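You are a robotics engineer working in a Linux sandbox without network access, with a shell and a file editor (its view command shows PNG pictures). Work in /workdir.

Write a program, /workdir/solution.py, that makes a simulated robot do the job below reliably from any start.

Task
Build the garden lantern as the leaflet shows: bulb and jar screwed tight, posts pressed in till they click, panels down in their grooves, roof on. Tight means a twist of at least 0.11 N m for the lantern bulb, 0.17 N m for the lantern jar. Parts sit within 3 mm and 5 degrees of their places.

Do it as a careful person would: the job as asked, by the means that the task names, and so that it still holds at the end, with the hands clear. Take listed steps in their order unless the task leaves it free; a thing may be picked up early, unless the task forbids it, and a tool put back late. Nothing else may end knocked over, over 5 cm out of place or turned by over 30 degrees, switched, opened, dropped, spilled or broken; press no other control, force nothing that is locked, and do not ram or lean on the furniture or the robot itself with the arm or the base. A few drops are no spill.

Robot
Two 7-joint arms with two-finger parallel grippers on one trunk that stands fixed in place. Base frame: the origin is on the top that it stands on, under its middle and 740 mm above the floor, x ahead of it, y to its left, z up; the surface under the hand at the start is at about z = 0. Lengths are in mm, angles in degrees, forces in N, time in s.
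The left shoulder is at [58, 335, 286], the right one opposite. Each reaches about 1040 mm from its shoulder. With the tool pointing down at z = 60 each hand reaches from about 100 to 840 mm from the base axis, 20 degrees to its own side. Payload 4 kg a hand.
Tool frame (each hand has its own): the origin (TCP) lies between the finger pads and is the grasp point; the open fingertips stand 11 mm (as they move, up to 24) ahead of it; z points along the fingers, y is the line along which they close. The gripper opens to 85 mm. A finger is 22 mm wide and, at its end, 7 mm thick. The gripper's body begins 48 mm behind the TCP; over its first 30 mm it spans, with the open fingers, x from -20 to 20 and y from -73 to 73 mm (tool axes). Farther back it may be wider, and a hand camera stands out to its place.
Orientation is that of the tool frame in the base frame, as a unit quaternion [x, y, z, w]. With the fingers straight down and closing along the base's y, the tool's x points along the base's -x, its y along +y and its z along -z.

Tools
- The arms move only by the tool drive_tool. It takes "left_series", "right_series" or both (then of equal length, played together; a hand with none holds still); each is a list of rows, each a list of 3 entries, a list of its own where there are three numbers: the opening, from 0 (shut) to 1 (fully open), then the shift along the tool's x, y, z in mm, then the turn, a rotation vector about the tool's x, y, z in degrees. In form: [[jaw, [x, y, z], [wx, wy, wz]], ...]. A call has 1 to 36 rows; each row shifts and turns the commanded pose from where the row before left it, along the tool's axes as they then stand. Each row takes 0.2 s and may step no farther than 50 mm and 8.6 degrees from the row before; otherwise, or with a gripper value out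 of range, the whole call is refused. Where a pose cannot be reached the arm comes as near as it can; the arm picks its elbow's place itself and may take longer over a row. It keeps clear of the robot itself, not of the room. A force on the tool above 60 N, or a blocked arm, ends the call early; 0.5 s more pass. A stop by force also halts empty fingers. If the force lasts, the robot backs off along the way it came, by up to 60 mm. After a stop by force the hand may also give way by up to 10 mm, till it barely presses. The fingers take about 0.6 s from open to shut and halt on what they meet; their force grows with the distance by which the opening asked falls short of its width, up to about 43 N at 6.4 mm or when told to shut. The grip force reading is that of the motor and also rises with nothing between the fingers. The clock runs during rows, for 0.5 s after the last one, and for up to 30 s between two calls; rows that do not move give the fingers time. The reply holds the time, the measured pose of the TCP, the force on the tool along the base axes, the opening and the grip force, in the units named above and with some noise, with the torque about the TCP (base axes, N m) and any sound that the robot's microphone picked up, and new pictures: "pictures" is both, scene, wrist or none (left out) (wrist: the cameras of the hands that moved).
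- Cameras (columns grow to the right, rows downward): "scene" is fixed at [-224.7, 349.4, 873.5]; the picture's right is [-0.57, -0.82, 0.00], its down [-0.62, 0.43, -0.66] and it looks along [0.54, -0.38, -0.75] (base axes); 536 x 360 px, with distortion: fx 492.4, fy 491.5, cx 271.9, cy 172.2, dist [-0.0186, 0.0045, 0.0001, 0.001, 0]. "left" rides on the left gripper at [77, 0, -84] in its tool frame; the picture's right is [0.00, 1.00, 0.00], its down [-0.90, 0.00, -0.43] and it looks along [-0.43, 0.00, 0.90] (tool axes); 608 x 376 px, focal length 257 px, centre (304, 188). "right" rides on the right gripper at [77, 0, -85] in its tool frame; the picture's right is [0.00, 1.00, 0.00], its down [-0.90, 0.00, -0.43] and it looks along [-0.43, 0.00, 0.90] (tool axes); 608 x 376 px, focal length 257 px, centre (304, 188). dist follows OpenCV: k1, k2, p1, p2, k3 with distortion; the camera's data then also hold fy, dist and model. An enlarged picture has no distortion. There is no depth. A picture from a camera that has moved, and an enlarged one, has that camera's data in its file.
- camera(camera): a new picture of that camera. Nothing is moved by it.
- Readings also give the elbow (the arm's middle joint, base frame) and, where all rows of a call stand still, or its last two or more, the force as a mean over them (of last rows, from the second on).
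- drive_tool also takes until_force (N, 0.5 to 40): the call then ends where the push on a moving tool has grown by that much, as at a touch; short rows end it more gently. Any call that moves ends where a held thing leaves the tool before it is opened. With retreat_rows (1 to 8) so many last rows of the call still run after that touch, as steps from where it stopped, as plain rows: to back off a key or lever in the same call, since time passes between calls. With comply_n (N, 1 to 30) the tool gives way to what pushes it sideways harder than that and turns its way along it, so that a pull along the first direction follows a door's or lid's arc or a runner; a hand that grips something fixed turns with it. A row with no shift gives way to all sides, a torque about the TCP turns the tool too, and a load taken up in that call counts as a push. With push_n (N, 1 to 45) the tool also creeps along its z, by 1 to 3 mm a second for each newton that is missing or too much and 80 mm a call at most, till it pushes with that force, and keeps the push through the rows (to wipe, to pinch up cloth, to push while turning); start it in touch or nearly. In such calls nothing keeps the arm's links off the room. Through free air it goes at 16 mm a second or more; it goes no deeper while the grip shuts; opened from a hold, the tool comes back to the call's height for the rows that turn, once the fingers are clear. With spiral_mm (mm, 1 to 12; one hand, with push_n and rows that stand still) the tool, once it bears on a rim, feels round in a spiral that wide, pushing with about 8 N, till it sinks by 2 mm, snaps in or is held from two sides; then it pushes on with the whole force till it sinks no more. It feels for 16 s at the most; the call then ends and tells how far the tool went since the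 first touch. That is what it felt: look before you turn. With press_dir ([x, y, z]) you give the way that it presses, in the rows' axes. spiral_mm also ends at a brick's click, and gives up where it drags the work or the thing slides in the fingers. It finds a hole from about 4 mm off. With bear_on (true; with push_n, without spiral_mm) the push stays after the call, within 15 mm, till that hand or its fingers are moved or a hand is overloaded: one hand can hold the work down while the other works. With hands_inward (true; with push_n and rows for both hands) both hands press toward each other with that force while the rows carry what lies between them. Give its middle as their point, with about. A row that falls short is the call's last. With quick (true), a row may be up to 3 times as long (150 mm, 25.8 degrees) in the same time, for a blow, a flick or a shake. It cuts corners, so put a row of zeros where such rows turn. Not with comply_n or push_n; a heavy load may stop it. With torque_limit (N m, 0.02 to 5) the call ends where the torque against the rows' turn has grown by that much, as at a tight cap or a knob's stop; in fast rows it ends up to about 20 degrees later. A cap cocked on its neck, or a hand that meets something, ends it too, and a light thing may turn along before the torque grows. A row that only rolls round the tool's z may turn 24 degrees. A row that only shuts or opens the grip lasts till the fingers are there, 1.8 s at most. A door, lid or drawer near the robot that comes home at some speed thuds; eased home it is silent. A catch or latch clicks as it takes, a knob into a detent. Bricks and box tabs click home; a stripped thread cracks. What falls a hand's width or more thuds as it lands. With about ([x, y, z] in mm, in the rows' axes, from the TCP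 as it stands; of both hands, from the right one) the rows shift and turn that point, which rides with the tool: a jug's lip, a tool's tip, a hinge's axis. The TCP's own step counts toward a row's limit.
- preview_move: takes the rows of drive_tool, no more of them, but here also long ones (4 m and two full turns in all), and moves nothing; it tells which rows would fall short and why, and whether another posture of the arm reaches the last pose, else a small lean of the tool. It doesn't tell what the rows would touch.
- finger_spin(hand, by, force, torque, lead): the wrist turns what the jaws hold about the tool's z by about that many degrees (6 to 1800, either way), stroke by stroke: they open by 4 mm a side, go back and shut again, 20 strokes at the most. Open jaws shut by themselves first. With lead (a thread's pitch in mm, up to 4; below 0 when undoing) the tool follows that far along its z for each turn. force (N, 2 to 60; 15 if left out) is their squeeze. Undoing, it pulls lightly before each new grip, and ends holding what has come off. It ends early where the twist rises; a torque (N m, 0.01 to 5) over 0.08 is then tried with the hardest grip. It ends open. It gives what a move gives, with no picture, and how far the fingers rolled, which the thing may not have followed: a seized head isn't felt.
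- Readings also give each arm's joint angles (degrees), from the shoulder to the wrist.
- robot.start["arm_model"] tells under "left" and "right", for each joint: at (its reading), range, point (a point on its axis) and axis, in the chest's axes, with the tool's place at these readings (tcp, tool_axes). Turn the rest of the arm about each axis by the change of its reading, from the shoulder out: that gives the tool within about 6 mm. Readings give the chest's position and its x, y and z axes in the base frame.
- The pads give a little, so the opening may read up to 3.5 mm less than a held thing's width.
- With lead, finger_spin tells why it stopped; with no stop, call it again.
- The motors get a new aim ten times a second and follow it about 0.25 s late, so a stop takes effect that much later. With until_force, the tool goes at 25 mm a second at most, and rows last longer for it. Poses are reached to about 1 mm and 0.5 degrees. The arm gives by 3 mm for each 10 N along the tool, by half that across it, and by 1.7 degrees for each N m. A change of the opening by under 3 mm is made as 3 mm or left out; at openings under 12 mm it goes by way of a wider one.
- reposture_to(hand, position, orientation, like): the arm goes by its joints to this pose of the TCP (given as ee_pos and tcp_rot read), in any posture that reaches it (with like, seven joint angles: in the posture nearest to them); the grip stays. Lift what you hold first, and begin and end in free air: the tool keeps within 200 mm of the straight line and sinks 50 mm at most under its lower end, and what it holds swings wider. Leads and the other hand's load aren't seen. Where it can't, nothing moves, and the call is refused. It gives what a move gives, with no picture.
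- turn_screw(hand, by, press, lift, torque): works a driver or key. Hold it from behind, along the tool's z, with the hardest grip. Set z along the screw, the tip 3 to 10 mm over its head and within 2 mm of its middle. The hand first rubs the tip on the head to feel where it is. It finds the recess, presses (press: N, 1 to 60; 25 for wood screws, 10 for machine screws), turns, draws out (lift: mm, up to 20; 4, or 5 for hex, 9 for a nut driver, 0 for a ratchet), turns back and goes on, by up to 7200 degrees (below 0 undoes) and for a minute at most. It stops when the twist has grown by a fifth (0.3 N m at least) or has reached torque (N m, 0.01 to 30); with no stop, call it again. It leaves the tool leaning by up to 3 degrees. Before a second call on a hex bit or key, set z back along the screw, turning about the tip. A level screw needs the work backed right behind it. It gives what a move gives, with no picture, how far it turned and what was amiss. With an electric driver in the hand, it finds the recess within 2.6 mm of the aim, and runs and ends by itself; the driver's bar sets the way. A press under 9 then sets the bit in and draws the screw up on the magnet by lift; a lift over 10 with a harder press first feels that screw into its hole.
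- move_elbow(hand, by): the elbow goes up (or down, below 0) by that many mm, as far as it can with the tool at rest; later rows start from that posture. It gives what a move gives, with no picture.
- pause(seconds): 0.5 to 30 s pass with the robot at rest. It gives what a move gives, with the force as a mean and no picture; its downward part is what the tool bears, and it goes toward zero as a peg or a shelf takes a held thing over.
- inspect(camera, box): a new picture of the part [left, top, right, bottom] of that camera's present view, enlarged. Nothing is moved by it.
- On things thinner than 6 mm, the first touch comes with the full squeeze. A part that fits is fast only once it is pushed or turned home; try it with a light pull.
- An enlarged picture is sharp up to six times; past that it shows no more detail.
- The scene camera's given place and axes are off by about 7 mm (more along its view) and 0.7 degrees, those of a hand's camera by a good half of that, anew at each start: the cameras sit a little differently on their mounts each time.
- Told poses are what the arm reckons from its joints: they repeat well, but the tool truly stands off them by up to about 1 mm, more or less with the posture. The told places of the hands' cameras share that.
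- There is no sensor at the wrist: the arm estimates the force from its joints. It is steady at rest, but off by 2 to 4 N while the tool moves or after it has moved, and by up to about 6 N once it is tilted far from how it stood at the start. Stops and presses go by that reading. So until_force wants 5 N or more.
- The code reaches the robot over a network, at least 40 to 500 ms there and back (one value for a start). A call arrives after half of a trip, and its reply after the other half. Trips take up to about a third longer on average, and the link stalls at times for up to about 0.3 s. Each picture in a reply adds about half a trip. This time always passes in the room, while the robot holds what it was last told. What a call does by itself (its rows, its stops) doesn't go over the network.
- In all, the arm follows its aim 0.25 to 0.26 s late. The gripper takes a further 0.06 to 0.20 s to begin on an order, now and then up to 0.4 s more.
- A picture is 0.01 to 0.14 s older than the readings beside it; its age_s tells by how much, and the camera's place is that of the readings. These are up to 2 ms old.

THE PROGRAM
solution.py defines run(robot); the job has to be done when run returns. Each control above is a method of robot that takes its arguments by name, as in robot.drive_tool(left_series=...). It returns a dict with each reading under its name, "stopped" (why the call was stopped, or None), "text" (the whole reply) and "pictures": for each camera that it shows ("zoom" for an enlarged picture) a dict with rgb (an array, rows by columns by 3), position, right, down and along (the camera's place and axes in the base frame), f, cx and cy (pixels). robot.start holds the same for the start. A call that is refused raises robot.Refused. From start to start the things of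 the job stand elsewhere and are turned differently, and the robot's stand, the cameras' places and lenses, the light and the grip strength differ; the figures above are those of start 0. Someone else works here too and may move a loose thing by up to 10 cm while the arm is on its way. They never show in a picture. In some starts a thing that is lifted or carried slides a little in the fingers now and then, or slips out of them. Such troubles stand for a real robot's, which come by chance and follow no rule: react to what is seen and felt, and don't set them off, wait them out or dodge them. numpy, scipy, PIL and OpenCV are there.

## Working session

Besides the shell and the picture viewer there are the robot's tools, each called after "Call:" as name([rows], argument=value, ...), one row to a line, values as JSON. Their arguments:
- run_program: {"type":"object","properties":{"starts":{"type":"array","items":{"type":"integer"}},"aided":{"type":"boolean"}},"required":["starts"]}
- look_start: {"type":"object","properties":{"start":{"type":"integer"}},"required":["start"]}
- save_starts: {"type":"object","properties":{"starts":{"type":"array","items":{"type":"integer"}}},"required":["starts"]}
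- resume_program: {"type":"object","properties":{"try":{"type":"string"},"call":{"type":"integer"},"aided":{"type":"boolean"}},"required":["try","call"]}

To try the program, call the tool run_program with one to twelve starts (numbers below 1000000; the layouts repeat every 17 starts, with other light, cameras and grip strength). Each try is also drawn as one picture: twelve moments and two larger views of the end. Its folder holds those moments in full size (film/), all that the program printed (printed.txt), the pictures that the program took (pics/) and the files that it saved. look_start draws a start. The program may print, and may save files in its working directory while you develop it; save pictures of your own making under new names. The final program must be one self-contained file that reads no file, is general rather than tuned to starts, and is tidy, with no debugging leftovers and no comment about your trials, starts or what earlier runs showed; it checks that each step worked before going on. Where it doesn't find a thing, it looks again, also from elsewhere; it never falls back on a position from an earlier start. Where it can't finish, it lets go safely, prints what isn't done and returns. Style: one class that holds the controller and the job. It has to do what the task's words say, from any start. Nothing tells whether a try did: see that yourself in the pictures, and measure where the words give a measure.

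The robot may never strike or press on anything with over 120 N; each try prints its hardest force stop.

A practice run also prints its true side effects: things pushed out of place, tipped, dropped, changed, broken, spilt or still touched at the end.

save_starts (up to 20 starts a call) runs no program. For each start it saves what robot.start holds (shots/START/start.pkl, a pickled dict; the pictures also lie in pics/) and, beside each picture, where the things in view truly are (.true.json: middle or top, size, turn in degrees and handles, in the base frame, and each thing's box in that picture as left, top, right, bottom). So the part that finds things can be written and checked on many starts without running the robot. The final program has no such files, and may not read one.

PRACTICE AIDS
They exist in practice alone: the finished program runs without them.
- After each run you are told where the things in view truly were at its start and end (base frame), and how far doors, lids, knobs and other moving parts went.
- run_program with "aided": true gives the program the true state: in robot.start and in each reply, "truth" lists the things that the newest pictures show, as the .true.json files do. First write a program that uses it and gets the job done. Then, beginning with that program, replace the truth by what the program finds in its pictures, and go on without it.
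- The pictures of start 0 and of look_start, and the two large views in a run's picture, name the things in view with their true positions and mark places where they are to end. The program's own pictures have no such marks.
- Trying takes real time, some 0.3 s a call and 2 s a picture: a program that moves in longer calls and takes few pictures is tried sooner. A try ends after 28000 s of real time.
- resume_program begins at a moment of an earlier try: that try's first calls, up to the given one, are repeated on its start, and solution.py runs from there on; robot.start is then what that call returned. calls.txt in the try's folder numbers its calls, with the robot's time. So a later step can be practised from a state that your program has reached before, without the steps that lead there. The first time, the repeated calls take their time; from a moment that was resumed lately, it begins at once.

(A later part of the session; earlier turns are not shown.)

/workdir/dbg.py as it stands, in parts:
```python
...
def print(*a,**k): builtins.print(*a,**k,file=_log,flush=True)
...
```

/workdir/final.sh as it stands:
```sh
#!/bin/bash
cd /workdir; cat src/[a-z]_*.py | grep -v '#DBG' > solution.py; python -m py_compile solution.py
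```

Call:
run_program(starts=[130,134,115,121,123,118], aided=true)

```text
start 130: the program ran to its end; ended at 1193 s after 580 calls; force stops 0; side effects: none; picture: runs/049_start130/film.png
truly, at the start (base frame, mm): lantern plinth middle [340.0, -50.0, 40.0], turned -37.0 degrees; pierced panel middle [229.0, 259.0, 65.0], turned -90.0 degrees; pierced panel middle [289.0, 259.0, 65.0], turned -90.0 degrees; pierced panel middle [349.0, 259.0, 65.0], turned -90.0 degrees; pierced panel middle [409.0, 259.0, 65.0], turned -90.0 degrees; lantern roof middle [347.0, -396.0, 45.0], turned -170.0 degrees; lantern bulb middle [228.0, 110.0, 24.0], turned 108.0 degrees; lantern jar middle [433.0, 37.0, 26.0], turned -85.0 degrees; grooved post middle [211.0, -226.0, 77.0], turned -97.0 degrees; grooved post middle [205.0, -279.0, 77.0], turned -97.0 degrees; grooved post middle [199.0, -333.0, 77.0], turned -97.0 degrees; grooved post middle [193.0, -387.0, 77.0], turned -97.0 degrees; lantern leaflet middle [606.0, -76.0, 133.0], turned -91.0 degrees; panel board middle [319.0, 214.0, 16.0], turned -90.0 degrees; post board middle [297.0, -317.0, 14.0], turned -97.0 degrees
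truly, at the end (base frame, mm): lantern plinth middle [340.0, -50.0, 40.0], turned -37.0 degrees; pierced panel middle [303.0, -23.0, 102.0], turned 53.0 degrees; pierced panel middle [313.0, -86.0, 102.0], turned 143.0 degrees; pierced panel middle [376.0, -77.0, 102.0], turned -127.0 degrees; pierced panel middle [367.0, -14.0, 102.0], turned 143.0 degrees; lantern roof middle [340.0, -50.0, 186.0], turned -126.0 degrees; grooved post middle [403.0, -41.0, 95.0], turned -128.0 degrees; grooved post middle [277.0, -59.0, 95.0], turned -127.0 degrees; grooved post middle [330.0, 13.0, 95.0], turned 143.0 degrees; post board middle [296.0, -317.0, 14.0], turned -97.0 degrees; panel board middle [319.0, 214.0, 16.0], turned -90.0 degrees

start 134: the program ran to its end; ended at 1964 s after 938 calls; force stops 0; side effects: none; picture: runs/049_start134/film.png
truly, at the start (base frame, mm): lantern plinth middle [299.0, 4.0, 40.0], turned -166.0 degrees; pierced panel middle [195.0, 282.0, 65.0], turned -90.0 degrees; pierced panel middle [255.0, 282.0, 65.0], turned -90.0 degrees; pierced panel middle [315.0, 282.0, 65.0], turned -90.0 degrees; pierced panel middle [375.0, 281.0, 65.0], turned -90.0 degrees; lantern roof middle [329.0, -196.0, 45.0], turned 142.0 degrees; lantern bulb middle [78.0, 99.0, 16.0], turned 48.0 degrees; lantern jar middle [304.0, 101.0, 27.0], turned -14.0 degrees; grooved post middle [197.0, -151.0, 77.0], turned -94.0 degrees; grooved post middle [194.0, -205.0, 77.0], turned -94.0 degrees; grooved post middle [190.0, -258.0, 77.0], turned -94.0 degrees; grooved post middle [186.0, -312.0, 77.0], turned -94.0 degrees; lantern leaflet middle [563.0, 66.0, 133.0], turned -89.0 degrees; panel board middle [284.0, 237.0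, 16.0], turned -90.0 degrees; post board middle [286.0, -238.0, 14.0], turned -94.0 degrees
truly, at the end (base frame, mm): lantern plinth middle [299.0, 4.0, 40.0], turned -165.0 degrees; pierced panel middle [287.0, 47.0, 102.0], turned 15.0 degrees; pierced panel middle [256.0, -7.0, 102.0], turned 104.0 degrees; pierced panel middle [310.0, -39.0, 102.0], turned -165.0 degrees; lantern roof middle [298.0, 5.0, 186.0], turned 105.0 degrees; lantern jar middle [299.0, 4.0, 97.0], turned 119.0 degrees; grooved post middle [354.0, -28.0, 95.0], turned -76.0 degrees; grooved post middle [267.0, -51.0, 95.0], turned -75.0 degrees; grooved post middle [244.0, 36.0, 95.0], turned -166.0 degrees; grooved post middle [331.0, 59.0, 95.0], turned 105.0 degrees; post board middle [286.0, -238.0, 14.0], turned -94.0 degrees; panel board middle [286.0, 244.0, 16.0], turned -89.0 degrees

start 115: the program ran to its end; ended at 1235 s after 564 calls; force stops 0; side effects: none; picture: runs/049_start115/film.png
truly, at the start (base frame, mm): lantern plinth middle [374.0, -48.0, 40.0], turned 22.0 degrees; pierced panel middle [235.0, 242.0, 65.0], turned -88.0 degrees; pierced panel middle [295.0, 245.0, 65.0], turned -88.0 degrees; pierced panel middle [355.0, 247.0, 65.0], turned -88.0 degrees; pierced panel middle [415.0, 250.0, 65.0], turned -88.0 degrees; lantern roof middle [342.0, -320.0, 45.0], turned 51.0 degrees; lantern bulb middle [429.0, 160.0, 25.0], turned -91.0 degrees; lantern jar middle [309.0, 152.0, 35.0], turned 54.0 degrees; grooved post middle [226.0, -240.0, 77.0], turned -100.0 degrees; grooved post middle [217.0, -293.0, 77.0], turned -100.0 degrees; grooved post middle [208.0, -346.0, 77.0], turned -100.0 degrees; grooved post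 middle [199.0, -400.0, 77.0], turned -100.0 degrees; lantern leaflet middle [605.0, 4.0, 133.0], turned -92.0 degrees; post board middle [306.0, -336.0, 14.0], turned -100.0 degrees; panel board middle [327.0, 201.0, 16.0], turned -88.0 degrees
truly, at the end (base frame, mm): lantern plinth middle [374.0, -49.0, 40.0], turned 22.0 degrees; pierced panel middle [357.0, -6.0, 102.0], turned 22.0 degrees; pierced panel middle [331.0, -65.0, 102.0], turned 112.0 degrees; pierced panel middle [390.0, -90.0, 102.0], turned -158.0 degrees; pierced panel middle [416.0, -33.0, 102.0], turned -69.0 degrees; lantern roof middle [373.0, -49.0, 186.0], turned 112.0 degrees; lantern jar middle [374.0, -49.0, 97.0], turned -74.0 degrees; grooved post middle [432.0, -74.0, 95.0], turned -68.0 degrees; grooved post middle [348.0, -107.0, 95.0], turned -69.0 degrees; grooved post middle [315.0, -23.0, 95.0], turned -67.0 degrees; grooved post middle [399.0, 10.0, 95.0], turned 112.0 degrees; post board middle [306.0, -336.0, 14.0], turned -100.0 degrees; panel board middle [327.0, 201.0, 16.0], turned -88.0 degrees

start 121: the program ran to its end; ended at 1374 s after 627 calls; force stops 0; side effects: none; picture: runs/049_start121/film.png
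truly, at the start (base frame, mm): lantern plinth middle [233.0, -8.0, 40.0], turned -141.0 degrees; pierced panel middle [182.0, 261.0, 65.0], turned -92.0 degrees; pierced panel middle [242.0, 259.0, 65.0], turned -92.0 degrees; pierced panel middle [302.0, 257.0, 65.0], turned -92.0 degrees; pierced panel middle [362.0, 255.0, 65.0], turned -92.0 degrees; lantern roof middle [325.0, -190.0, 45.0], turned 85.0 degrees; lantern bulb middle [168.0, 147.0, 24.0], turned -25.0 degrees; lantern jar middle [323.0, 127.0, 35.0], turned -64.0 degrees; grooved post middle [195.0, -209.0, 77.0], turned -90.0 degrees; grooved post middle [195.0, -263.0, 77.0], turned -90.0 degrees; grooved post middle [195.0, -317.0, 77.0], turned -90.0 degrees; grooved post middle [195.0, -371.0, 77.0], turned -90.0 degrees; lantern leaflet middle [560.0, -29.0, 133.0], turned -91.0 degrees; panel board middle [271.0, 213.0, 16.0], turned -92.0 degrees; post board middle [290.0, -290.0, 14.0], turned -90.0 degrees
truly, at the end (base frame, mm): lantern plinth middle [233.0, -8.0, 40.0], turned -141.0 degrees; pierced panel middle [205.0, 27.0, 102.0], turned 39.0 degrees; pierced panel middle [261.0, -43.0, 102.0], turned -141.0 degrees; pierced panel middle [269.0, 20.0, 102.0], turned 129.0 degrees; lantern roof middle [233.0, -8.0, 186.0], turned 129.0 degrees; lantern jar middle [233.0, -8.0, 97.0], turned 7.0 degrees; grooved post middle [296.0, -15.0, 95.0], turned -141.0 degrees; grooved post middle [226.0, -71.0, 95.0], turned -51.0 degrees; grooved post middle [170.0, -1.0, 95.0], turned -141.0 degrees; grooved post middle [240.0, 55.0, 95.0], turned -141.0 degrees; post board middle [290.0, -290.0, 14.0], turned -90.0 degrees; panel board middle [271.0, 213.0, 16.0], turned -92.0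 degrees

start 123: the program ran to its end; ended at 1298 s after 571 calls; force stops 0; side effects: none; picture: runs/049_start123/film.png
truly, at the start (base frame, mm): lantern plinth middle [298.0, 92.0, 40.0], turned -120.0 degrees; pierced panel middle [227.0, 373.0, 65.0], turned -82.0 degrees; pierced panel middle [287.0, 381.0, 65.0], turned -82.0 degrees; pierced panel middle [346.0, 389.0, 65.0], turned -82.0 degrees; pierced panel middle [406.0, 397.0, 65.0], turned -82.0 degrees; lantern roof middle [375.0, -140.0, 45.0], turned 48.0 degrees; lantern bulb middle [474.0, 226.0, 15.0], turned -38.0 degrees; lantern jar middle [371.0, 276.0, 57.0], turned -82.0 degrees; grooved post middle [239.0, -126.0, 77.0], turned -94.0 degrees; grooved post middle [236.0, -180.0, 77.0], turned -94.0 degrees; grooved post middle [232.0, -234.0, 77.0], turned -94.0 degrees; grooved post middle [229.0, -288.0, 77.0], turned -94.0 degrees; lantern leaflet middle [608.0, 51.0, 133.0], turned -88.0 degrees; post board middle [329.0, -213.0, 14.0], turned -94.0 degrees; panel board middle [323.0, 340.0, 16.0], turned -82.0 degrees
truly, at the end (base frame, mm): lantern plinth middle [298.0, 92.0, 40.0], turned -121.0 degrees; pierced panel middle [259.0, 115.0, 102.0], turned -121.0 degrees; pierced panel middle [275.0, 54.0, 102.0], turned 149.0 degrees; pierced panel middle [337.0, 69.0, 102.0], turned -121.0 degrees; pierced panel middle [321.0, 131.0, 102.0], turned 149.0 degrees; lantern roof middle [298.0, 92.0, 186.0], turned 60.0 degrees; lantern jar middle [298.0, 92.0, 97.0], turned 24.0 degrees; grooved post middle [359.0, 108.0, 95.0], turned -121.0 degrees; grooved post middle [313.0, 31.0, 95.0], turned -31.0 degrees; grooved post middle [236.0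, 77.0, 95.0], turned -120.0 degrees; grooved post middle [282.0, 154.0, 95.0], turned 149.0 degrees; panel board middle [322.0, 340.0, 16.0], turned -83.0 degrees; post board middle [328.0, -213.0, 14.0], turned -93.0 degrees

start 118: the program ran to its end; ended at 1224 s after 568 calls; force stops 0; side effects: none; picture: runs/049_start118/film.png
truly, at the start (base frame, mm): lantern plinth middle [288.0, -102.0, 40.0], turned -90.0 degrees; pierced panel middle [251.0, 181.0, 65.0], turned -98.0 degrees; pierced panel middle [311.0, 172.0, 65.0], turned -98.0 degrees; pierced panel middle [370.0, 163.0, 65.0], turned -98.0 degrees; pierced panel middle [430.0, 154.0, 65.0], turned -98.0 degrees; lantern roof middle [377.0, -346.0, 45.0], turned 0.0 degrees; lantern bulb middle [550.0, 239.0, 16.0], turned -165.0 degrees; lantern jar middle [421.0, 6.0, 35.0], turned 84.0 degrees; grooved post middle [233.0, -327.0, 77.0], turned -98.0 degrees; grooved post middle [226.0, -381.0, 77.0], turned -98.0 degrees; grooved post middle [218.0, -434.0, 77.0], turned -98.0 degrees; grooved post middle [211.0, -488.0, 77.0], turned -98.0 degrees; lantern leaflet middle [607.0, -136.0, 133.0], turned -92.0 degrees; post board middle [316.0, -421.0, 14.0], turned -98.0 degrees; panel board middle [334.0, 123.0, 16.0], turned -98.0 degrees
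truly, at the end (base frame, mm): lantern plinth middle [285.0, -100.0, 40.0], turned -88.0 degrees; pierced panel middle [283.0, -55.0, 102.0], turned -178.0 degrees; pierced panel middle [240.0, -101.0, 102.0], turned -88.0 degrees; pierced panel middle [287.0, -145.0, 102.0], turned -178.0 degrees; pierced panel middle [330.0, -99.0, 102.0], turned 92.0 degrees; lantern roof middle [285.0, -99.0, 186.0], turned 2.0 degrees; lantern jar middle [285.0, -100.0, 97.0], turned -101.0 degrees; grooved post middle [331.0, -144.0, 95.0], turned -89.0 degrees; grooved post middle [241.0, -146.0, 95.0], turned -89.0 degrees; grooved post middle [239.0, -56.0, 95.0], turned -89.0 degrees; grooved post middle [329.0, -54.0, 95.0], turned 2.0 degrees; post board middle [316.0, -421.0, 14.0], turned -98.0 degrees
```

```bash
cd /workdir && ./final.sh; for d in runs/049_start*; do echo "== $d"; grep -E "^At [0-9]|built|Not done" $d/log.txt; awk '/^held/{k=$2} /TRUE off/{sub(/plinth off.*/,"");sub(/ *TRUE off/,"");printf "\n%s%s",k,$0} /^lowered/{match($0,/[-0-9.]+ *\]/);printf " L%s",substr($0,RSTART,RLENGTH-1)}' $d/log.txt | paste -sd'|' ; done
```

```text
== runs/049_start115
The lantern is built.
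|bulb [-0.3  0.3 23. ] tilt 1  L6. |jar [ 1.  -0.3 14.5] tilt 1  L3.8|post [ 0.7  0.3 21.5] tilt 0  L3.1|post [ 0.5 -0.4 20.5] tilt 0  L3.1|post [ 0.1 -0.  20.5] tilt 0  L2.9|post [ 0.4 -0.2 20.5] tilt 0  L2.7|panel [  0.3   1.1 118. ] tilt 0  L0.7|panel [  0.1  -0.8 118. ] tilt 0  L0.5|panel [  0.5   0.  118. ] tilt 0  L1.6|panel [  0.1  -0.  118. ] tilt 0  L3.8|roof [-0.1  0.3 15.3] tilt 0  L0.5
== runs/049_start118
The lantern is built.
|bulb [ 0.4 -1.  23. ] tilt 1  L6. |jar [ 0.5  0.9 15.5] tilt 0  L9.  L2.2|post [ 0.6  0.6 20.5] tilt 0  L2.8|post [-0.4  0.2 19.5] tilt 0  L3.1|post [-0.4 -0.  19.5] tilt 0  L3.1|post [-0.8  0.2 20.5] tilt 0  L2.3|panel [ -0.3   0.4 119. ] tilt 0  L0.4|panel [  0.   -0.4 118. ] tilt 0  L0.7|panel [ -0.3  -0.6 119. ] tilt 0  L0.5|panel [ -0.2  -0.1 118. ] tilt 0  L0.6|roof [-0.  -0.2 15.3] tilt 0  L0. 
== runs/049_start121
The lantern is built.
|bulb [-0.2  0.6 22. ] tilt 0  L6.7|jar [ 0.7 -0.4 14.5] tilt 0  L3.3|post [-0.1  0.3 20.5] tilt 0  L3.1|post [ 0.1 -0.4 20.5] tilt 0  L2.6|post [-0.5  0.6 21.5] tilt 1  L2.4|post [-0.6  0.4 20.5] tilt 0  L3.5|panel [ -0.2   0.7 119. ] tilt 0  L0.5|panel [ -0.1   1.9 118. ] tilt 0  L0.9|panel [ -0.1   0.9 118. ] tilt 0  L0.5|panel [  1.1   0.5 118. ] tilt 0  L1.|roof [ 0.1 -0.5 15.3] tilt 1  L-0.3
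== runs/049_start123
The lantern is built.
|bulb [-0.1 -0.2 23. ] tilt 0  L6.2|jar [-0.1  0.7 13.5] tilt 1  L3.4|post [ 0.1 -0.1 19.5] tilt 0  L3.4|post [ 0.9 -0.4 20.5] tilt 0  L3.3|post [-0.6 -0.7 19.5] tilt 0  L3.1|post [-0.7 -0.  20.5] tilt 0  L3.1|panel [ -0.5   0.5 118. ] tilt 0  L4.3|panel [ -1.4  -0.6 118. ] tilt 0  L1.1|panel [ -0.2  -0.6 118. ] tilt 0  L0.9|panel [ -1.   -0.1 118. ] tilt 0  L1. |roof [ 0.   0.4 15.3] tilt 0  L0.2
== runs/049_start130
The lantern is built.
|bulb [ 0.5  0.7 22. ] tilt 1  L6.4|jar [-0.2  0.4 16.5] tilt 1  L1.4|post [ 0.6  0.3 18.5] tilt 0  L4.1|post [ 0.8 -0.4 20.5] tilt 0  L3. |post [-0.2  0.5 20.5] tilt 0  L2.4|post [ 0.7  0.1 20.5] tilt 0  L1.8|panel [  0.3   0.4 118. ] tilt 0  L1.4|panel [  0.8   0.5 118. ] tilt 0  L1.1|panel [ -0.3   0.6 118. ] tilt 0  L0.7|panel [  0.1   0.8 117. ] tilt 0  L1.4|roof [-0.3  0.5 15.3] tilt 0  L0.3
== runs/049_start134
At 421 s: the jar had to be slid clear.
At 1252 s: the panel has left the left hand.
At 1343 s: the left hand finds no way to where it should go.
At 1462 s: the panel had to be slid clear.
At 1584 s: the panel had to be slid clear.
At 1824 s: the roof has left the right hand.
The lantern is built.
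|bulb [ 0.1 -0.3 23. ] tilt 0  L6.2|jar [ 0.2 -0.4 13.5] tilt 1  L3.5|post [-0.2 -0.1 18.5] tilt 0  L4. |post [ 0.1 -1.  20.5] tilt 0  L2.4|post [ 0.7 -0.2 20.5] tilt 0  L2.7|post [ 0.3  0.1 20.5] tilt 0  L3.1|panel [  0.9  -0.8 119. ] tilt 1  L0.4|panel [  0.5  -0.3 118. ] tilt 0  L1.3|panel [  1.1   0.3 117. ] tilt 0  L1.5|panel [ -0.3   0.5 119. ] tilt 0  L0.5|roof [-0.1 -0.3 16.3] tilt 1  L-0.5
```

```bash
cd /workdir && ./final.sh && grep -c "DBG\|pickle\|open(" solution.py; awk 'length>120' solution.py | wc -l; grep -c "def screened\|in_the_open" solution.py; cp solution.py final_050.py; rm -rf src_050; cp -r src src_050
```

```text
0
0
3
```

Call:
run_program(starts=[137,138,139,140,141,142,143,144,145,146,147,148])

```text
start 137: the program ran to its end; ended at 1274 s after 529 calls; force stops 0; side effects: none; picture: runs/050_start137/film.png
truly, at the start (base frame, mm): lantern plinth middle [388.0, -64.0, 40.0], turned 99.0 degrees; pierced panel middle [248.0, 255.0, 65.0], turned -87.0 degrees; pierced panel middle [308.0, 258.0, 65.0], turned -87.0 degrees; pierced panel middle [368.0, 261.0, 65.0], turned -87.0 degrees; pierced panel middle [428.0, 265.0, 65.0], turned -87.0 degrees; lantern roof middle [368.0, -330.0, 45.0], turned 7.0 degrees; lantern bulb middle [298.0, 105.0, 25.0], turned -38.0 degrees; lantern jar middle [319.0, 45.0, 26.0], turned 39.0 degrees; grooved post middle [242.0, -218.0, 77.0], turned -96.0 degrees; grooved post middle [236.0, -272.0, 77.0], turned -96.0 degrees; grooved post middle [230.0, -325.0, 77.0], turned -96.0 degrees; grooved post middle [224.0, -379.0, 77.0], turned -96.0 degrees; lantern leaflet middle [613.0, -74.0, 133.0], turned -89.0 degrees; post board middle [328.0, -309.0,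 14.0], turned -96.0 degrees; panel board middle [340.0, 215.0, 16.0], turned -87.0 degrees
truly, at the end (base frame, mm): lantern plinth middle [388.0, -63.0, 40.0], turned 100.0 degrees; pierced panel middle [380.0, -19.0, 102.0], turned -170.0 degrees; pierced panel middle [344.0, -70.0, 102.0], turned -80.0 degrees; pierced panel middle [395.0, -107.0, 102.0], turned -170.0 degrees; pierced panel middle [432.0, -56.0, 102.0], turned -80.0 degrees; lantern roof middle [388.0, -63.0, 186.0], turned 10.0 degrees; lantern bulb middle [388.0, -63.0, 91.0], turned -113.0 degrees; lantern jar middle [388.0, -63.0, 97.0], turned 175.0 degrees; grooved post middle [351.0, -115.0, 95.0], turned -80.0 degrees; grooved post middle [336.0, -26.0, 95.0], turned -81.0 degrees; grooved post middle [425.0, -11.0, 95.0], turned -81.0 degrees; post board middle [327.0, -309.0, 14.0], turned -96.0 degrees; panel board middle [340.0, 215.0, 16.0], turned -87.0 degrees
The lantern is built.

start 138: the program ran to its end; ended at 1802 s after 768 calls; force stops 0; side effects: none; picture: runs/050_start138/film.png
truly, at the start (base frame, mm): lantern plinth middle [233.0, -8.0, 40.0], turned -141.0 degrees; pierced panel middle [182.0, 261.0, 65.0], turned -92.0 degrees; pierced panel middle [242.0, 259.0, 65.0], turned -92.0 degrees; pierced panel middle [302.0, 257.0, 65.0], turned -92.0 degrees; pierced panel middle [362.0, 255.0, 65.0], turned -92.0 degrees; lantern roof middle [325.0, -190.0, 45.0], turned 85.0 degrees; lantern bulb middle [168.0, 147.0, 24.0], turned -25.0 degrees; lantern jar middle [323.0, 127.0, 35.0], turned -64.0 degrees; grooved post middle [195.0, -209.0, 77.0], turned -90.0 degrees; grooved post middle [195.0, -263.0, 77.0], turned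 -90.0 degrees; grooved post middle [195.0, -317.0, 77.0], turned -90.0 degrees; grooved post middle [195.0, -371.0, 77.0], turned -90.0 degrees; lantern leaflet middle [560.0, -29.0, 133.0], turned -91.0 degrees; panel board middle [271.0, 213.0, 16.0], turned -92.0 degrees; post board middle [290.0, -290.0, 14.0], turned -90.0 degrees
truly, at the end (base frame, mm): lantern plinth middle [233.0, -8.0, 40.0], turned -141.0 degrees; pierced panel middle [206.0, 27.0, 102.0], turned 39.0 degrees; pierced panel middle [261.0, -42.0, 102.0], turned -141.0 degrees; pierced panel middle [269.0, 20.0, 102.0], turned 129.0 degrees; lantern roof middle [233.0, -7.0, 186.0], turned -141.0 degrees; lantern jar middle [233.0, -8.0, 97.0], turned 96.0 degrees; grooved post middle [170.0, -1.0, 95.0], turned -141.0 degrees; grooved post middle [240.0, 55.0, 95.0], turned -141.0 degrees; post board middle [290.0, -290.0, 14.0], turned -90.0 degrees; panel board middle [270.0, 213.0, 16.0], turned -92.0 degrees
At 236 s: the right hand did not get the bulb.
At 268 s: the right hand did not get the bulb.
At 340 s: the right hand did not get the bulb.
At 364 s: the bulb was laid down to be taken anew.
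At 1613 s: the roof has left the right hand.
The lantern is built.

start 139: the program ran to its end; ended at 1266 s after 544 calls; force stops 0; side effects: none; picture: runs/050_start139/film.png
truly, at the start (base frame, mm): lantern plinth middle [307.0, -39.0, 40.0], turned -93.0 degrees; pierced panel middle [258.0, 318.0, 65.0], turned -106.0 degrees; pierced panel middle [315.0, 301.0, 65.0], turned -106.0 degrees; pierced panel middle [373.0, 285.0, 65.0], turned -106.0 degrees; pierced panel middle [431.0, 269.0, 65.0], turned -106.0 degrees; lantern roof middle [352.0, -352.0, 45.0], turned -15.0 degrees; lantern bulb middle [301.0, 159.0, 25.0], turned -14.0 degrees; lantern jar middle [411.0, 139.0, 35.0], turned 43.0 degrees; grooved post middle [203.0, -214.0, 77.0], turned -84.0 degrees; grooved post middle [209.0, -267.0, 77.0], turned -84.0 degrees; grooved post middle [215.0, -321.0, 77.0], turned -84.0 degrees; grooved post middle [220.0, -375.0, 77.0], turned -84.0 degrees; panel board middle [332.0, 250.0, 16.0], turned -106.0 degrees; lantern leaflet middle [606.0, -58.0, 133.0], turned -91.0 degrees; post board middle [306.0, -284.0, 14.0], turned -84.0 degrees
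truly, at the end (base frame, mm): lantern plinth middle [307.0, -38.0, 40.0], turned -93.0 degrees; pierced panel middle [262.0, -36.0, 102.0], turned -93.0 degrees; pierced panel middle [305.0, -83.0, 102.0], turned 177.0 degrees; pierced panel middle [352.0, -41.0, 102.0], turned 87.0 degrees; pierced panel middle [310.0, 6.0, 102.0], turned 177.0 degrees; lantern roof middle [308.0, -39.0, 186.0], turned -3.0 degrees; lantern bulb middle [307.0, -38.0, 91.0], turned -52.0 degrees; lantern jar middle [307.0, -38.0, 97.0], turned -80.0 degrees; grooved post middle [355.0, 4.0, 95.0], turned -93.0 degrees; grooved post middle [260.0, -81.0, 95.0], turned -92.0 degrees; grooved post middle [265.0, 9.0, 95.0], turned -93.0 degrees; post board middle [306.0, -284.0, 14.0], turned -84.0 degrees; panel board middle [332.0, 250.0, 16.0], turned -106.0 degrees
The lantern is built.

start 140: the program ran to its end; ended at 1314 s after 556 calls; force stops 0; side effects: none; picture: runs/050_start140/film.png
truly, at the start (base frame, mm): lantern plinth middle [298.0, 92.0, 40.0], turned -120.0 degrees; pierced panel middle [228.0, 373.0, 65.0], turned -83.0 degrees; pierced panel middle [287.0, 381.0, 65.0], turned -83.0 degrees; pierced panel middle [347.0, 389.0, 65.0], turned -83.0 degrees; pierced panel middle [406.0, 397.0, 65.0], turned -83.0 degrees; lantern roof middle [375.0, -140.0, 45.0], turned 48.0 degrees; lantern bulb middle [474.0, 226.0, 15.0], turned -38.0 degrees; lantern jar middle [371.0, 276.0, 57.0], turned -83.0 degrees; grooved post middle [239.0, -126.0, 77.0], turned -94.0 degrees; grooved post middle [236.0, -180.0, 77.0], turned -94.0 degrees; grooved post middle [232.0, -234.0, 77.0], turned -94.0 degrees; grooved post middle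 [229.0, -288.0, 77.0], turned -94.0 degrees; lantern leaflet middle [608.0, 51.0, 133.0], turned -88.0 degrees; post board middle [329.0, -213.0, 14.0], turned -94.0 degrees; panel board middle [323.0, 340.0, 16.0], turned -83.0 degrees
truly, at the end (base frame, mm): lantern plinth middle [298.0, 92.0, 40.0], turned -121.0 degrees; pierced panel middle [337.0, 69.0, 102.0], turned -121.0 degrees; pierced panel middle [321.0, 130.0, 102.0], turned 149.0 degrees; lantern roof middle [299.0, 92.0, 186.0], turned 59.0 degrees; lantern bulb middle [298.0, 92.0, 91.0], turned -131.0 degrees; lantern jar middle [298.0, 92.0, 97.0], turned -23.0 degrees; panel board middle [323.0, 340.0, 16.0], turned -83.0 degrees; post board middle [329.0, -213.0, 14.0], turned -94.0 degrees
The lantern is built.

start 141: the program ran to its end; ended at 1161 s after 547 calls; force stops 0; side effects: none; picture: runs/050_start141/film.png
truly, at the start (base frame, mm): lantern plinth middle [370.0, -70.0, 40.0], turned -74.0 degrees; pierced panel middle [252.0, 301.0, 65.0], turned -96.0 degrees; pierced panel middle [311.0, 295.0, 65.0], turned -96.0 degrees; pierced panel middle [371.0, 289.0, 65.0], turned -96.0 degrees; pierced panel middle [431.0, 283.0, 65.0], turned -96.0 degrees; lantern roof middle [380.0, -373.0, 45.0], turned 173.0 degrees; lantern bulb middle [444.0, 155.0, 25.0], turned 143.0 degrees; lantern jar middle [305.0, 160.0, 35.0], turned 106.0 degrees; grooved post middle [224.0, -242.0, 77.0], turned -95.0 degrees; grooved post middle [219.0, -296.0, 77.0], turned -95.0 degrees; grooved post middle [214.0, -350.0, 77.0], turned -95.0 degrees; grooved post middle [209.0, -404.0, 77.0], turned -95.0 degrees; panel board middle [337.0, 247.0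, 16.0], turned -96.0 degrees; lantern leaflet middle [616.0, -36.0, 133.0], turned -91.0 degrees; post board middle [311.0, -332.0, 14.0], turned -95.0 degrees
truly, at the end (base frame, mm): lantern plinth middle [370.0, -70.0, 40.0], turned -74.0 degrees; pierced panel middle [328.0, -82.0, 102.0], turned 106.0 degrees; pierced panel middle [383.0, -113.0, 102.0], turned -164.0 degrees; pierced panel middle [414.0, -58.0, 102.0], turned -74.0 degrees; lantern roof middle [370.0, -70.0, 186.0], turned -164.0 degrees; lantern bulb middle [370.0, -70.0, 91.0], turned -103.0 degrees; lantern jar middle [370.0, -70.0, 97.0], turned -63.0 degrees; grooved post middle [339.0, -125.0, 95.0], turned -165.0 degrees; grooved post middle [315.0, -39.0, 95.0], turned -75.0 degrees; post board middle [311.0, -332.0, 14.0], turned -95.0 degrees; panel board middle [338.0, 247.0, 16.0], turned -96.0 degrees
The lantern is built.

start 142: the program ran to its end; ended at 1340 s after 568 calls; force stops 0; side effects: none; picture: runs/050_start142/film.png
truly, at the start (base frame, mm): lantern plinth middle [292.0, 51.0, 40.0], turned -46.0 degrees; pierced panel middle [248.0, 375.0, 65.0], turned -88.0 degrees; pierced panel middle [308.0, 378.0, 65.0], turned -88.0 degrees; pierced panel middle [368.0, 380.0, 65.0], turned -88.0 degrees; pierced panel middle [428.0, 383.0, 65.0], turned -88.0 degrees; lantern roof middle [357.0, -303.0, 44.0], turned 68.0 degrees; lantern bulb middle [284.0, 289.0, 25.0], turned -118.0 degrees; lantern jar middle [409.0, 258.0, 35.0], turned -161.0 degrees; grooved post middle [208.0, -113.0, 77.0], turned -86.0 degrees; grooved post middle [212.0, -167.0, 77.0], turned -86.0 degrees; grooved post middle [215.0, -221.0, 77.0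], turned -86.0 degrees; grooved post middle [219.0, -275.0, 77.0], turned -86.0 degrees; lantern leaflet middle [603.0, 29.0, 133.0], turned -91.0 degrees; panel board middle [340.0, 334.0, 16.0], turned -88.0 degrees; post board middle [308.0, -188.0, 14.0], turned -86.0 degrees
truly, at the end (base frame, mm): lantern plinth middle [292.0, 52.0, 40.0], turned -46.0 degrees; pierced panel middle [259.0, 21.0, 102.0], turned 134.0 degrees; pierced panel middle [323.0, 18.0, 102.0], turned -136.0 degrees; pierced panel middle [325.0, 83.0, 102.0], turned 134.0 degrees; lantern roof middle [292.0, 52.0, 186.0], turned 134.0 degrees; lantern jar middle [292.0, 52.0, 97.0], turned 103.0 degrees; grooved post middle [290.0, -12.0, 95.0], turned -137.0 degrees; grooved post middle [228.0, 53.0, 95.0], turned -136.0 degrees; panel board middle [341.0, 334.0, 16.0], turned -88.0 degrees; post board middle [308.0, -188.0, 14.0], turned -86.0 degrees
The lantern is built.

start 143: the program ran to its end; ended at 1250 s after 568 calls; force stops 0; side effects: none; picture: runs/050_start143/film.png
truly, at the start (base frame, mm): lantern plinth middle [270.0, -40.0, 40.0], turned 32.0 degrees; pierced panel middle [242.0, 248.0, 65.0], turned -92.0 degrees; pierced panel middle [302.0, 245.0, 65.0], turned -92.0 degrees; pierced panel middle [362.0, 243.0, 65.0], turned -92.0 degrees; pierced panel middle [422.0, 240.0, 65.0], turned -92.0 degrees; lantern roof middle [364.0, -378.0, 45.0], turned -25.0 degrees; lantern bulb middle [299.0, 349.0, 14.0], turned 104.0 degrees; lantern jar middle [202.0, 126.0, 35.0], turned 1.0 degrees; grooved post middle [208.0, -240.0, 77.0], turned -77.0 degrees; grooved post middle [221.0, -292.0, 77.0], turned -77.0 degrees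; grooved post middle [234.0, -345.0, 77.0], turned -77.0 degrees; grooved post middle [246.0, -397.0, 77.0], turned -77.0 degrees; lantern leaflet middle [606.0, -40.0, 133.0], turned -89.0 degrees; panel board middle [330.0, 199.0, 16.0], turned -92.0 degrees; post board middle [320.0, -297.0, 14.0], turned -77.0 degrees
truly, at the end (base frame, mm): lantern plinth middle [270.0, -40.0, 40.0], turned 32.0 degrees; pierced panel middle [247.0, -1.0, 102.0], turned 31.0 degrees; pierced panel middle [232.0, -63.0, 102.0], turned 121.0 degrees; pierced panel middle [294.0, -78.0, 102.0], turned -149.0 degrees; pierced panel middle [309.0, -16.0, 102.0], turned 121.0 degrees; lantern roof middle [271.0, -39.0, 186.0], turned 31.0 degrees; lantern bulb middle [270.0, -40.0, 91.0], turned -50.0 degrees; lantern jar middle [270.0, -40.0, 97.0], turned -45.0 degrees; grooved post middle [332.0, -55.0, 95.0], turned -58.0 degrees; grooved post middle [255.0, -102.0, 95.0], turned -59.0 degrees; grooved post middle [208.0, -25.0, 95.0], turned -58.0 degrees; grooved post middle [285.0, 22.0, 95.0], turned 32.0 degrees; post board middle [320.0, -297.0, 14.0], turned -77.0 degrees; panel board middle [330.0, 199.0, 16.0], turned -92.0 degrees
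The lantern is built.

start 144: the program ran to its end; ended at 1336 s after 540 calls; force stops 0; side effects: none; picture: runs/050_start144/film.png
truly, at the start (base frame, mm): lantern plinth middle [283.0, 5.0, 40.0], turned 118.0 degrees; pierced panel middle [248.0, 292.0, 65.0], turned -87.0 degrees; pierced panel middle [308.0, 296.0, 65.0], turned -87.0 degrees; pierced panel middle [368.0, 299.0, 65.0], turned -87.0 degrees; pierced panel middle [428.0, 302.0, 65.0], turned -87.0 degrees; lantern roof middle [365.0, -203.0, 45.0], turned -109.0 degrees; lantern bulb middle [490.0, 122.0, 15.0], turned -51.0 degrees; lantern jar middle [375.0, 170.0, 35.0], turned -19.0 degrees; grooved post middle [219.0, -143.0, 77.0], turned -90.0 degrees; grooved post middle [219.0, -197.0, 77.0], turned -90.0 degrees; grooved post middle [219.0, -251.0, 77.0], turned -90.0 degrees; lantern leaflet middle [616.0, 63.0, 133.0], turned -89.0 degrees; panel board middle [341.0, 253.0, 16.0], turned -87.0 degrees; post board middle [314.0, -224.0, 14.0], turned -90.0 degrees
truly, at the end (base frame, mm): lantern plinth middle [283.0, 5.0, 40.0], turned 118.0 degrees; pierced panel middle [243.0, -15.0, 102.0], turned 118.0 degrees; pierced panel middle [304.0, -34.0, 102.0], turned -152.0 degrees; pierced panel middle [322.0, 27.0, 102.0], turned 118.0 degrees; lantern roof middle [283.0, 6.0, 186.0], turned -62.0 degrees; lantern bulb middle [283.0, 5.0, 91.0], turned 175.0 degrees; lantern jar middle [283.0, 5.0, 97.0], turned 99.0 degrees; grooved post middle [344.0, -13.0, 95.0], turned -152.0 degrees; grooved post middle [265.0, -56.0, 95.0], turned -62.0 degrees; grooved post middle [222.0, 24.0, 95.0], turned -152.0 degrees; panel board middle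 [341.0, 253.0, 16.0], turned -87.0 degrees; post board middle [314.0, -224.0, 14.0], turned -90.0 degrees
The lantern is built.

start 145: the program ran to its end; ended at 1468 s after 662 calls; force stops 0; side effects: none; picture: runs/050_start145/film.png
truly, at the start (base frame, mm): lantern plinth middle [301.0, 23.0, 40.0], turned -13.0 degrees; pierced panel middle [200.0, 355.0, 65.0], turned -90.0 degrees; pierced panel middle [260.0, 355.0, 65.0], turned -90.0 degrees; pierced panel middle [320.0, 355.0, 65.0], turned -90.0 degrees; pierced panel middle [380.0, 355.0, 65.0], turned -90.0 degrees; lantern roof middle [300.0, -254.0, 45.0], turned -13.0 degrees; lantern bulb middle [215.0, 275.0, 24.0], turned 100.0 degrees; lantern jar middle [213.0, 129.0, 26.0], turned -96.0 degrees; grooved post middle [175.0, -141.0, 77.0], turned -87.0 degrees; grooved post middle [178.0, -195.0, 77.0], turned -87.0 degrees; grooved post middle [184.0, -303.0, 77.0], turned -87.0 degrees; lantern leaflet middle [557.0, -55.0, 133.0], turned -87.0 degrees; panel board middle [290.0, 310.0, 16.0], turned -90.0 degrees; post board middle [274.0, -217.0, 14.0], turned -87.0 degrees
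truly, at the end (base frame, mm): lantern plinth middle [301.0, 23.0, 40.0], turned -13.0 degrees; pierced panel middle [258.0, 33.0, 102.0], turned -103.0 degrees; pierced panel middle [291.0, -20.0, 102.0], turned -13.0 degrees; pierced panel middle [345.0, 13.0, 102.0], turned -103.0 degrees; pierced panel middle [311.0, 68.0, 102.0], turned -13.0 degrees; lantern roof middle [302.0, 23.0, 186.0], turned 77.0 degrees; grooved post middle [355.0, 57.0, 95.0], turned -103.0 degrees; grooved post middle [335.0, -31.0, 95.0], turned -103.0 degrees; grooved post middle [247.0, -11.0, 95.0], turned -103.0 degrees; grooved post middle [267.0, 77.0, 95.0], turned -103.0 degrees; panel board middle [290.0, 310.0, 16.0], turned -90.0 degrees; post board middle [274.0, -217.0, 14.0], turned -87.0 degrees
At 1169 s: the panel has left the left hand.
The lantern is built.

start 146: the program ran to its end; ended at 1206 s after 577 calls; force stops 0; side effects: none; picture: runs/050_start146/film.png
truly, at the start (base frame, mm): lantern plinth middle [273.0, -12.0, 40.0], turned -104.0 degrees; pierced panel middle [235.0, 260.0, 65.0], turned -90.0 degrees; pierced panel middle [295.0, 259.0, 65.0], turned -90.0 degrees; pierced panel middle [355.0, 259.0, 65.0], turned -90.0 degrees; pierced panel middle [415.0, 259.0, 65.0], turned -90.0 degrees; lantern roof middle [371.0, -233.0, 45.0], turned -131.0 degrees; lantern bulb middle [205.0, 143.0, 25.0], turned 99.0 degrees; lantern jar middle [607.0, 213.0, 26.0], turned 174.0 degrees; grooved post middle [241.0, -219.0, 77.0], turned -90.0 degrees; grooved post middle [242.0, -273.0, 77.0], turned -90.0 degrees; grooved post middle [242.0, -327.0, 77.0], turned -90.0 degrees; grooved post middle [242.0,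 -381.0, 77.0], turned -90.0 degrees; lantern leaflet middle [604.0, -45.0, 133.0], turned -87.0 degrees; panel board middle [325.0, 214.0, 16.0], turned -90.0 degrees; post board middle [337.0, -300.0, 14.0], turned -90.0 degrees
truly, at the end (base frame, mm): lantern plinth middle [273.0, -12.0, 40.0], turned -104.0 degrees; pierced panel middle [230.0, -1.0, 102.0], turned 76.0 degrees; pierced panel middle [263.0, -56.0, 102.0], turned 166.0 degrees; pierced panel middle [317.0, -24.0, 102.0], turned -104.0 degrees; pierced panel middle [284.0, 31.0, 102.0], turned 166.0 degrees; lantern roof middle [273.0, -12.0, 186.0], turned -104.0 degrees; lantern jar middle [273.0, -12.0, 97.0], turned 126.0 degrees; grooved post middle [328.0, 20.0, 95.0], turned -104.0 degrees; grooved post middle [306.0, -67.0, 95.0], turned -104.0 degrees; grooved post middle [219.0, -45.0, 95.0], turned -105.0 degrees; grooved post middle [240.0, 42.0, 95.0], turned -104.0 degrees; post board middle [337.0, -300.0, 14.0], turned -90.0 degrees; panel board middle [325.0, 214.0, 16.0], turned -90.0 degrees
The lantern is built.

start 147: the program ran to its end; ended at 1292 s after 558 calls; force stops 0; side effects: none; picture: runs/050_start147/film.png
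truly, at the start (base frame, mm): lantern plinth middle [340.0, -50.0, 40.0], turned -37.0 degrees; pierced panel middle [229.0, 259.0, 65.0], turned -90.0 degrees; pierced panel middle [289.0, 259.0, 65.0], turned -90.0 degrees; pierced panel middle [349.0, 259.0, 65.0], turned -90.0 degrees; pierced panel middle [409.0, 259.0, 65.0], turned -90.0 degrees; lantern roof middle [347.0, -396.0, 45.0], turned -170.0 degrees; lantern bulb middle [228.0, 110.0, 24.0], turned 108.0 degrees; lantern jar middle [433.0, 37.0, 26.0], turned -85.0 degrees; grooved post middle [211.0, -226.0, 77.0], turned -97.0 degrees; grooved post middle [205.0, -279.0, 77.0], turned -97.0 degrees; grooved post middle [199.0, -333.0, 77.0], turned -97.0 degrees; grooved post middle [193.0, -387.0, 77.0], turned -97.0 degrees; lantern leaflet middle [606.0, -76.0, 133.0], turned -91.0 degrees; panel board middle [319.0, 214.0, 16.0], turned -90.0 degrees; post board middle [297.0, -317.0, 14.0], turned -97.0 degrees
truly, at the end (base frame, mm): lantern plinth middle [340.0, -50.0, 40.0], turned -37.0 degrees; pierced panel middle [313.0, -87.0, 102.0], turned 143.0 degrees; pierced panel middle [376.0, -77.0, 102.0], turned -127.0 degrees; pierced panel middle [367.0, -15.0, 102.0], turned 143.0 degrees; lantern roof middle [340.0, -51.0, 186.0], turned -126.0 degrees; lantern jar middle [340.0, -50.0, 97.0], turned 174.0 degrees; grooved post middle [349.0, -113.0, 95.0], turned -127.0 degrees; grooved post middle [277.0, -60.0, 95.0], turned -127.0 degrees; post board middle [297.0, -317.0, 14.0], turned -96.0 degrees; panel board middle [320.0, 214.0, 16.0], turned -90.0 degrees
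The lantern is built.

start 148: the program ran to its end; ended at 1286 s after 551 calls; force stops 0; side effects: none; picture: runs/050_start148/film.png
truly, at the start (base frame, mm): lantern plinth middle [284.0, -48.0, 40.0], turned -60.0 degrees; pierced panel middle [254.0, 262.0, 65.0], turned -93.0 degrees; pierced panel middle [314.0, 258.0, 65.0], turned -93.0 degrees; pierced panel middle [374.0, 255.0, 65.0], turned -93.0 degrees; pierced panel middle [433.0, 252.0, 65.0], turned -93.0 degrees; lantern roof middle [316.0, -394.0, 45.0], turned 122.0 degrees; lantern bulb middle [100.0, 14.0, 16.0], turned -145.0 degrees; lantern jar middle [451.0, 148.0, 35.0], turned 154.0 degrees; grooved post middle [257.0, -203.0, 77.0], turned -111.0 degrees; grooved post middle [238.0, -253.0, 77.0], turned -111.0 degrees; grooved post middle [218.0, -304.0, 77.0], turned -111.0 degrees; grooved post middle [199.0, -354.0, 77.0], turned -111.0 degrees; lantern leaflet middle [617.0, -37.0, 133.0], turned -89.0 degrees; panel board middle [341.0, 212.0, 16.0], turned -93.0 degrees; post board middle [317.0, -313.0, 14.0], turned -111.0 degrees
truly, at the end (base frame, mm): lantern plinth middle [284.0, -45.0, 40.0], turned -60.0 degrees; pierced panel middle [262.0, -7.0, 102.0], turned 30.0 degrees; pierced panel middle [245.0, -68.0, 102.0], turned 120.0 degrees; pierced panel middle [307.0, -85.0, 102.0], turned -150.0 degrees; pierced panel middle [323.0, -23.0, 102.0], turned 120.0 degrees; lantern roof middle [284.0, -45.0, 186.0], turned -149.0 degrees; lantern jar middle [284.0, -45.0, 97.0], turned -89.0 degrees; grooved post middle [268.0, -107.0, 95.0], turned -60.0 degrees; grooved post middle [222.0, -29.0, 95.0], turned -60.0 degrees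; grooved post middle [300.0, 16.0, 95.0], turned -150.0 degrees; post board middle [317.0, -313.0, 14.0], turned -111.0 degrees; panel board middle [341.0, 212.0, 16.0], turned -93.0 degrees
The lantern is built.
```

```bash
cd /workdir && cmp solution.py final_050.py && cmp solution.py runs/050_start148/solution.py && echo "solution.py is the tested file"; grep -n "^import\|^from\|^class\|print(" solution.py
for d in runs/049_start*; do awk '/^tighten/{l=$0} /^DONE (bulb|jar)/{printf "%s | ",l}' $d/log.txt; echo; done
python - <<'EOF'
import cv2,numpy as np,glob,os,ast,re
s=open('solution.py').read()
print('unused:',[n.name for n in ast.walk(ast.parse(s)) if isinstance(n,ast.FunctionDef) and len(re.findall(r'\b'+n.name+r'\b',s))<2])
ims=[]
for st in range(137,149):
    fs=sorted(glob.glob(f'runs/050_start{st}/pics/*_zoom.png'),key=lambda f:int(os.path.basename(f).split('_')[0]))
    for f in (fs[-7],fs[-2]):
        im=cv2.resize(cv2.imread(f),(608,376))[::-1,::-1][:,134:474]; im=cv2.resize(im,(272,301)); cv2.putText(im,str(st),(4,16),0,.6,(0,255,255),2); ims.append(im)
cv2.imwrite('v/end.png',np.vstack([np.hstack(ims[i:i+6]) for i in range(0,24,6)]))
EOF
```

```text
solution.py is the tested file
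2:from contextlib import suppress
3:from types import SimpleNamespace as Record
5:import cv2
6:import numpy as np
7:from scipy import ndimage
8:from scipy.optimize import least_squares
9:from scipy.spatial import ConvexHull
10:from scipy.spatial.transform import Rotation
230:class LanternBuilder:
1465:                print(f"At {self.now['clock']:.0f} s: {trouble}.")
1492:        print(f"Not done: {undone}." if undone else "The lantern is built.")
tighten bulb 0.6 [-0.15, -0.21, 0.08] True | tighten jar 0.6 [-0.46, 0.06, 0.05] True | 
tighten bulb 0.1 [0.03, 0.04, 0.22] True | tighten jar 1.0 [0.38, 0.13, 0.2] True | 
tighten bulb 2.8 [-0.22, 0.0, 0.1] True | tighten jar 1.7 [0.33, 0.09, 0.05] True | 
tighten bulb 0.2 [0.09, -0.18, 0.31] True | tighten jar 0.6 [-0.03, 0.29, 0.0] True | 
tighten bulb 0.1 [0.07, -0.09, 0.15] True | tighten jar 2.8 [0.15, -0.22, 0.02] True | 
tighten bulb 0.3 [0.11, 0.22, 0.08] True | tighten jar 0.2 [0.08, 0.02, 0.09] True | 
unused: ['run', '__init__']
```

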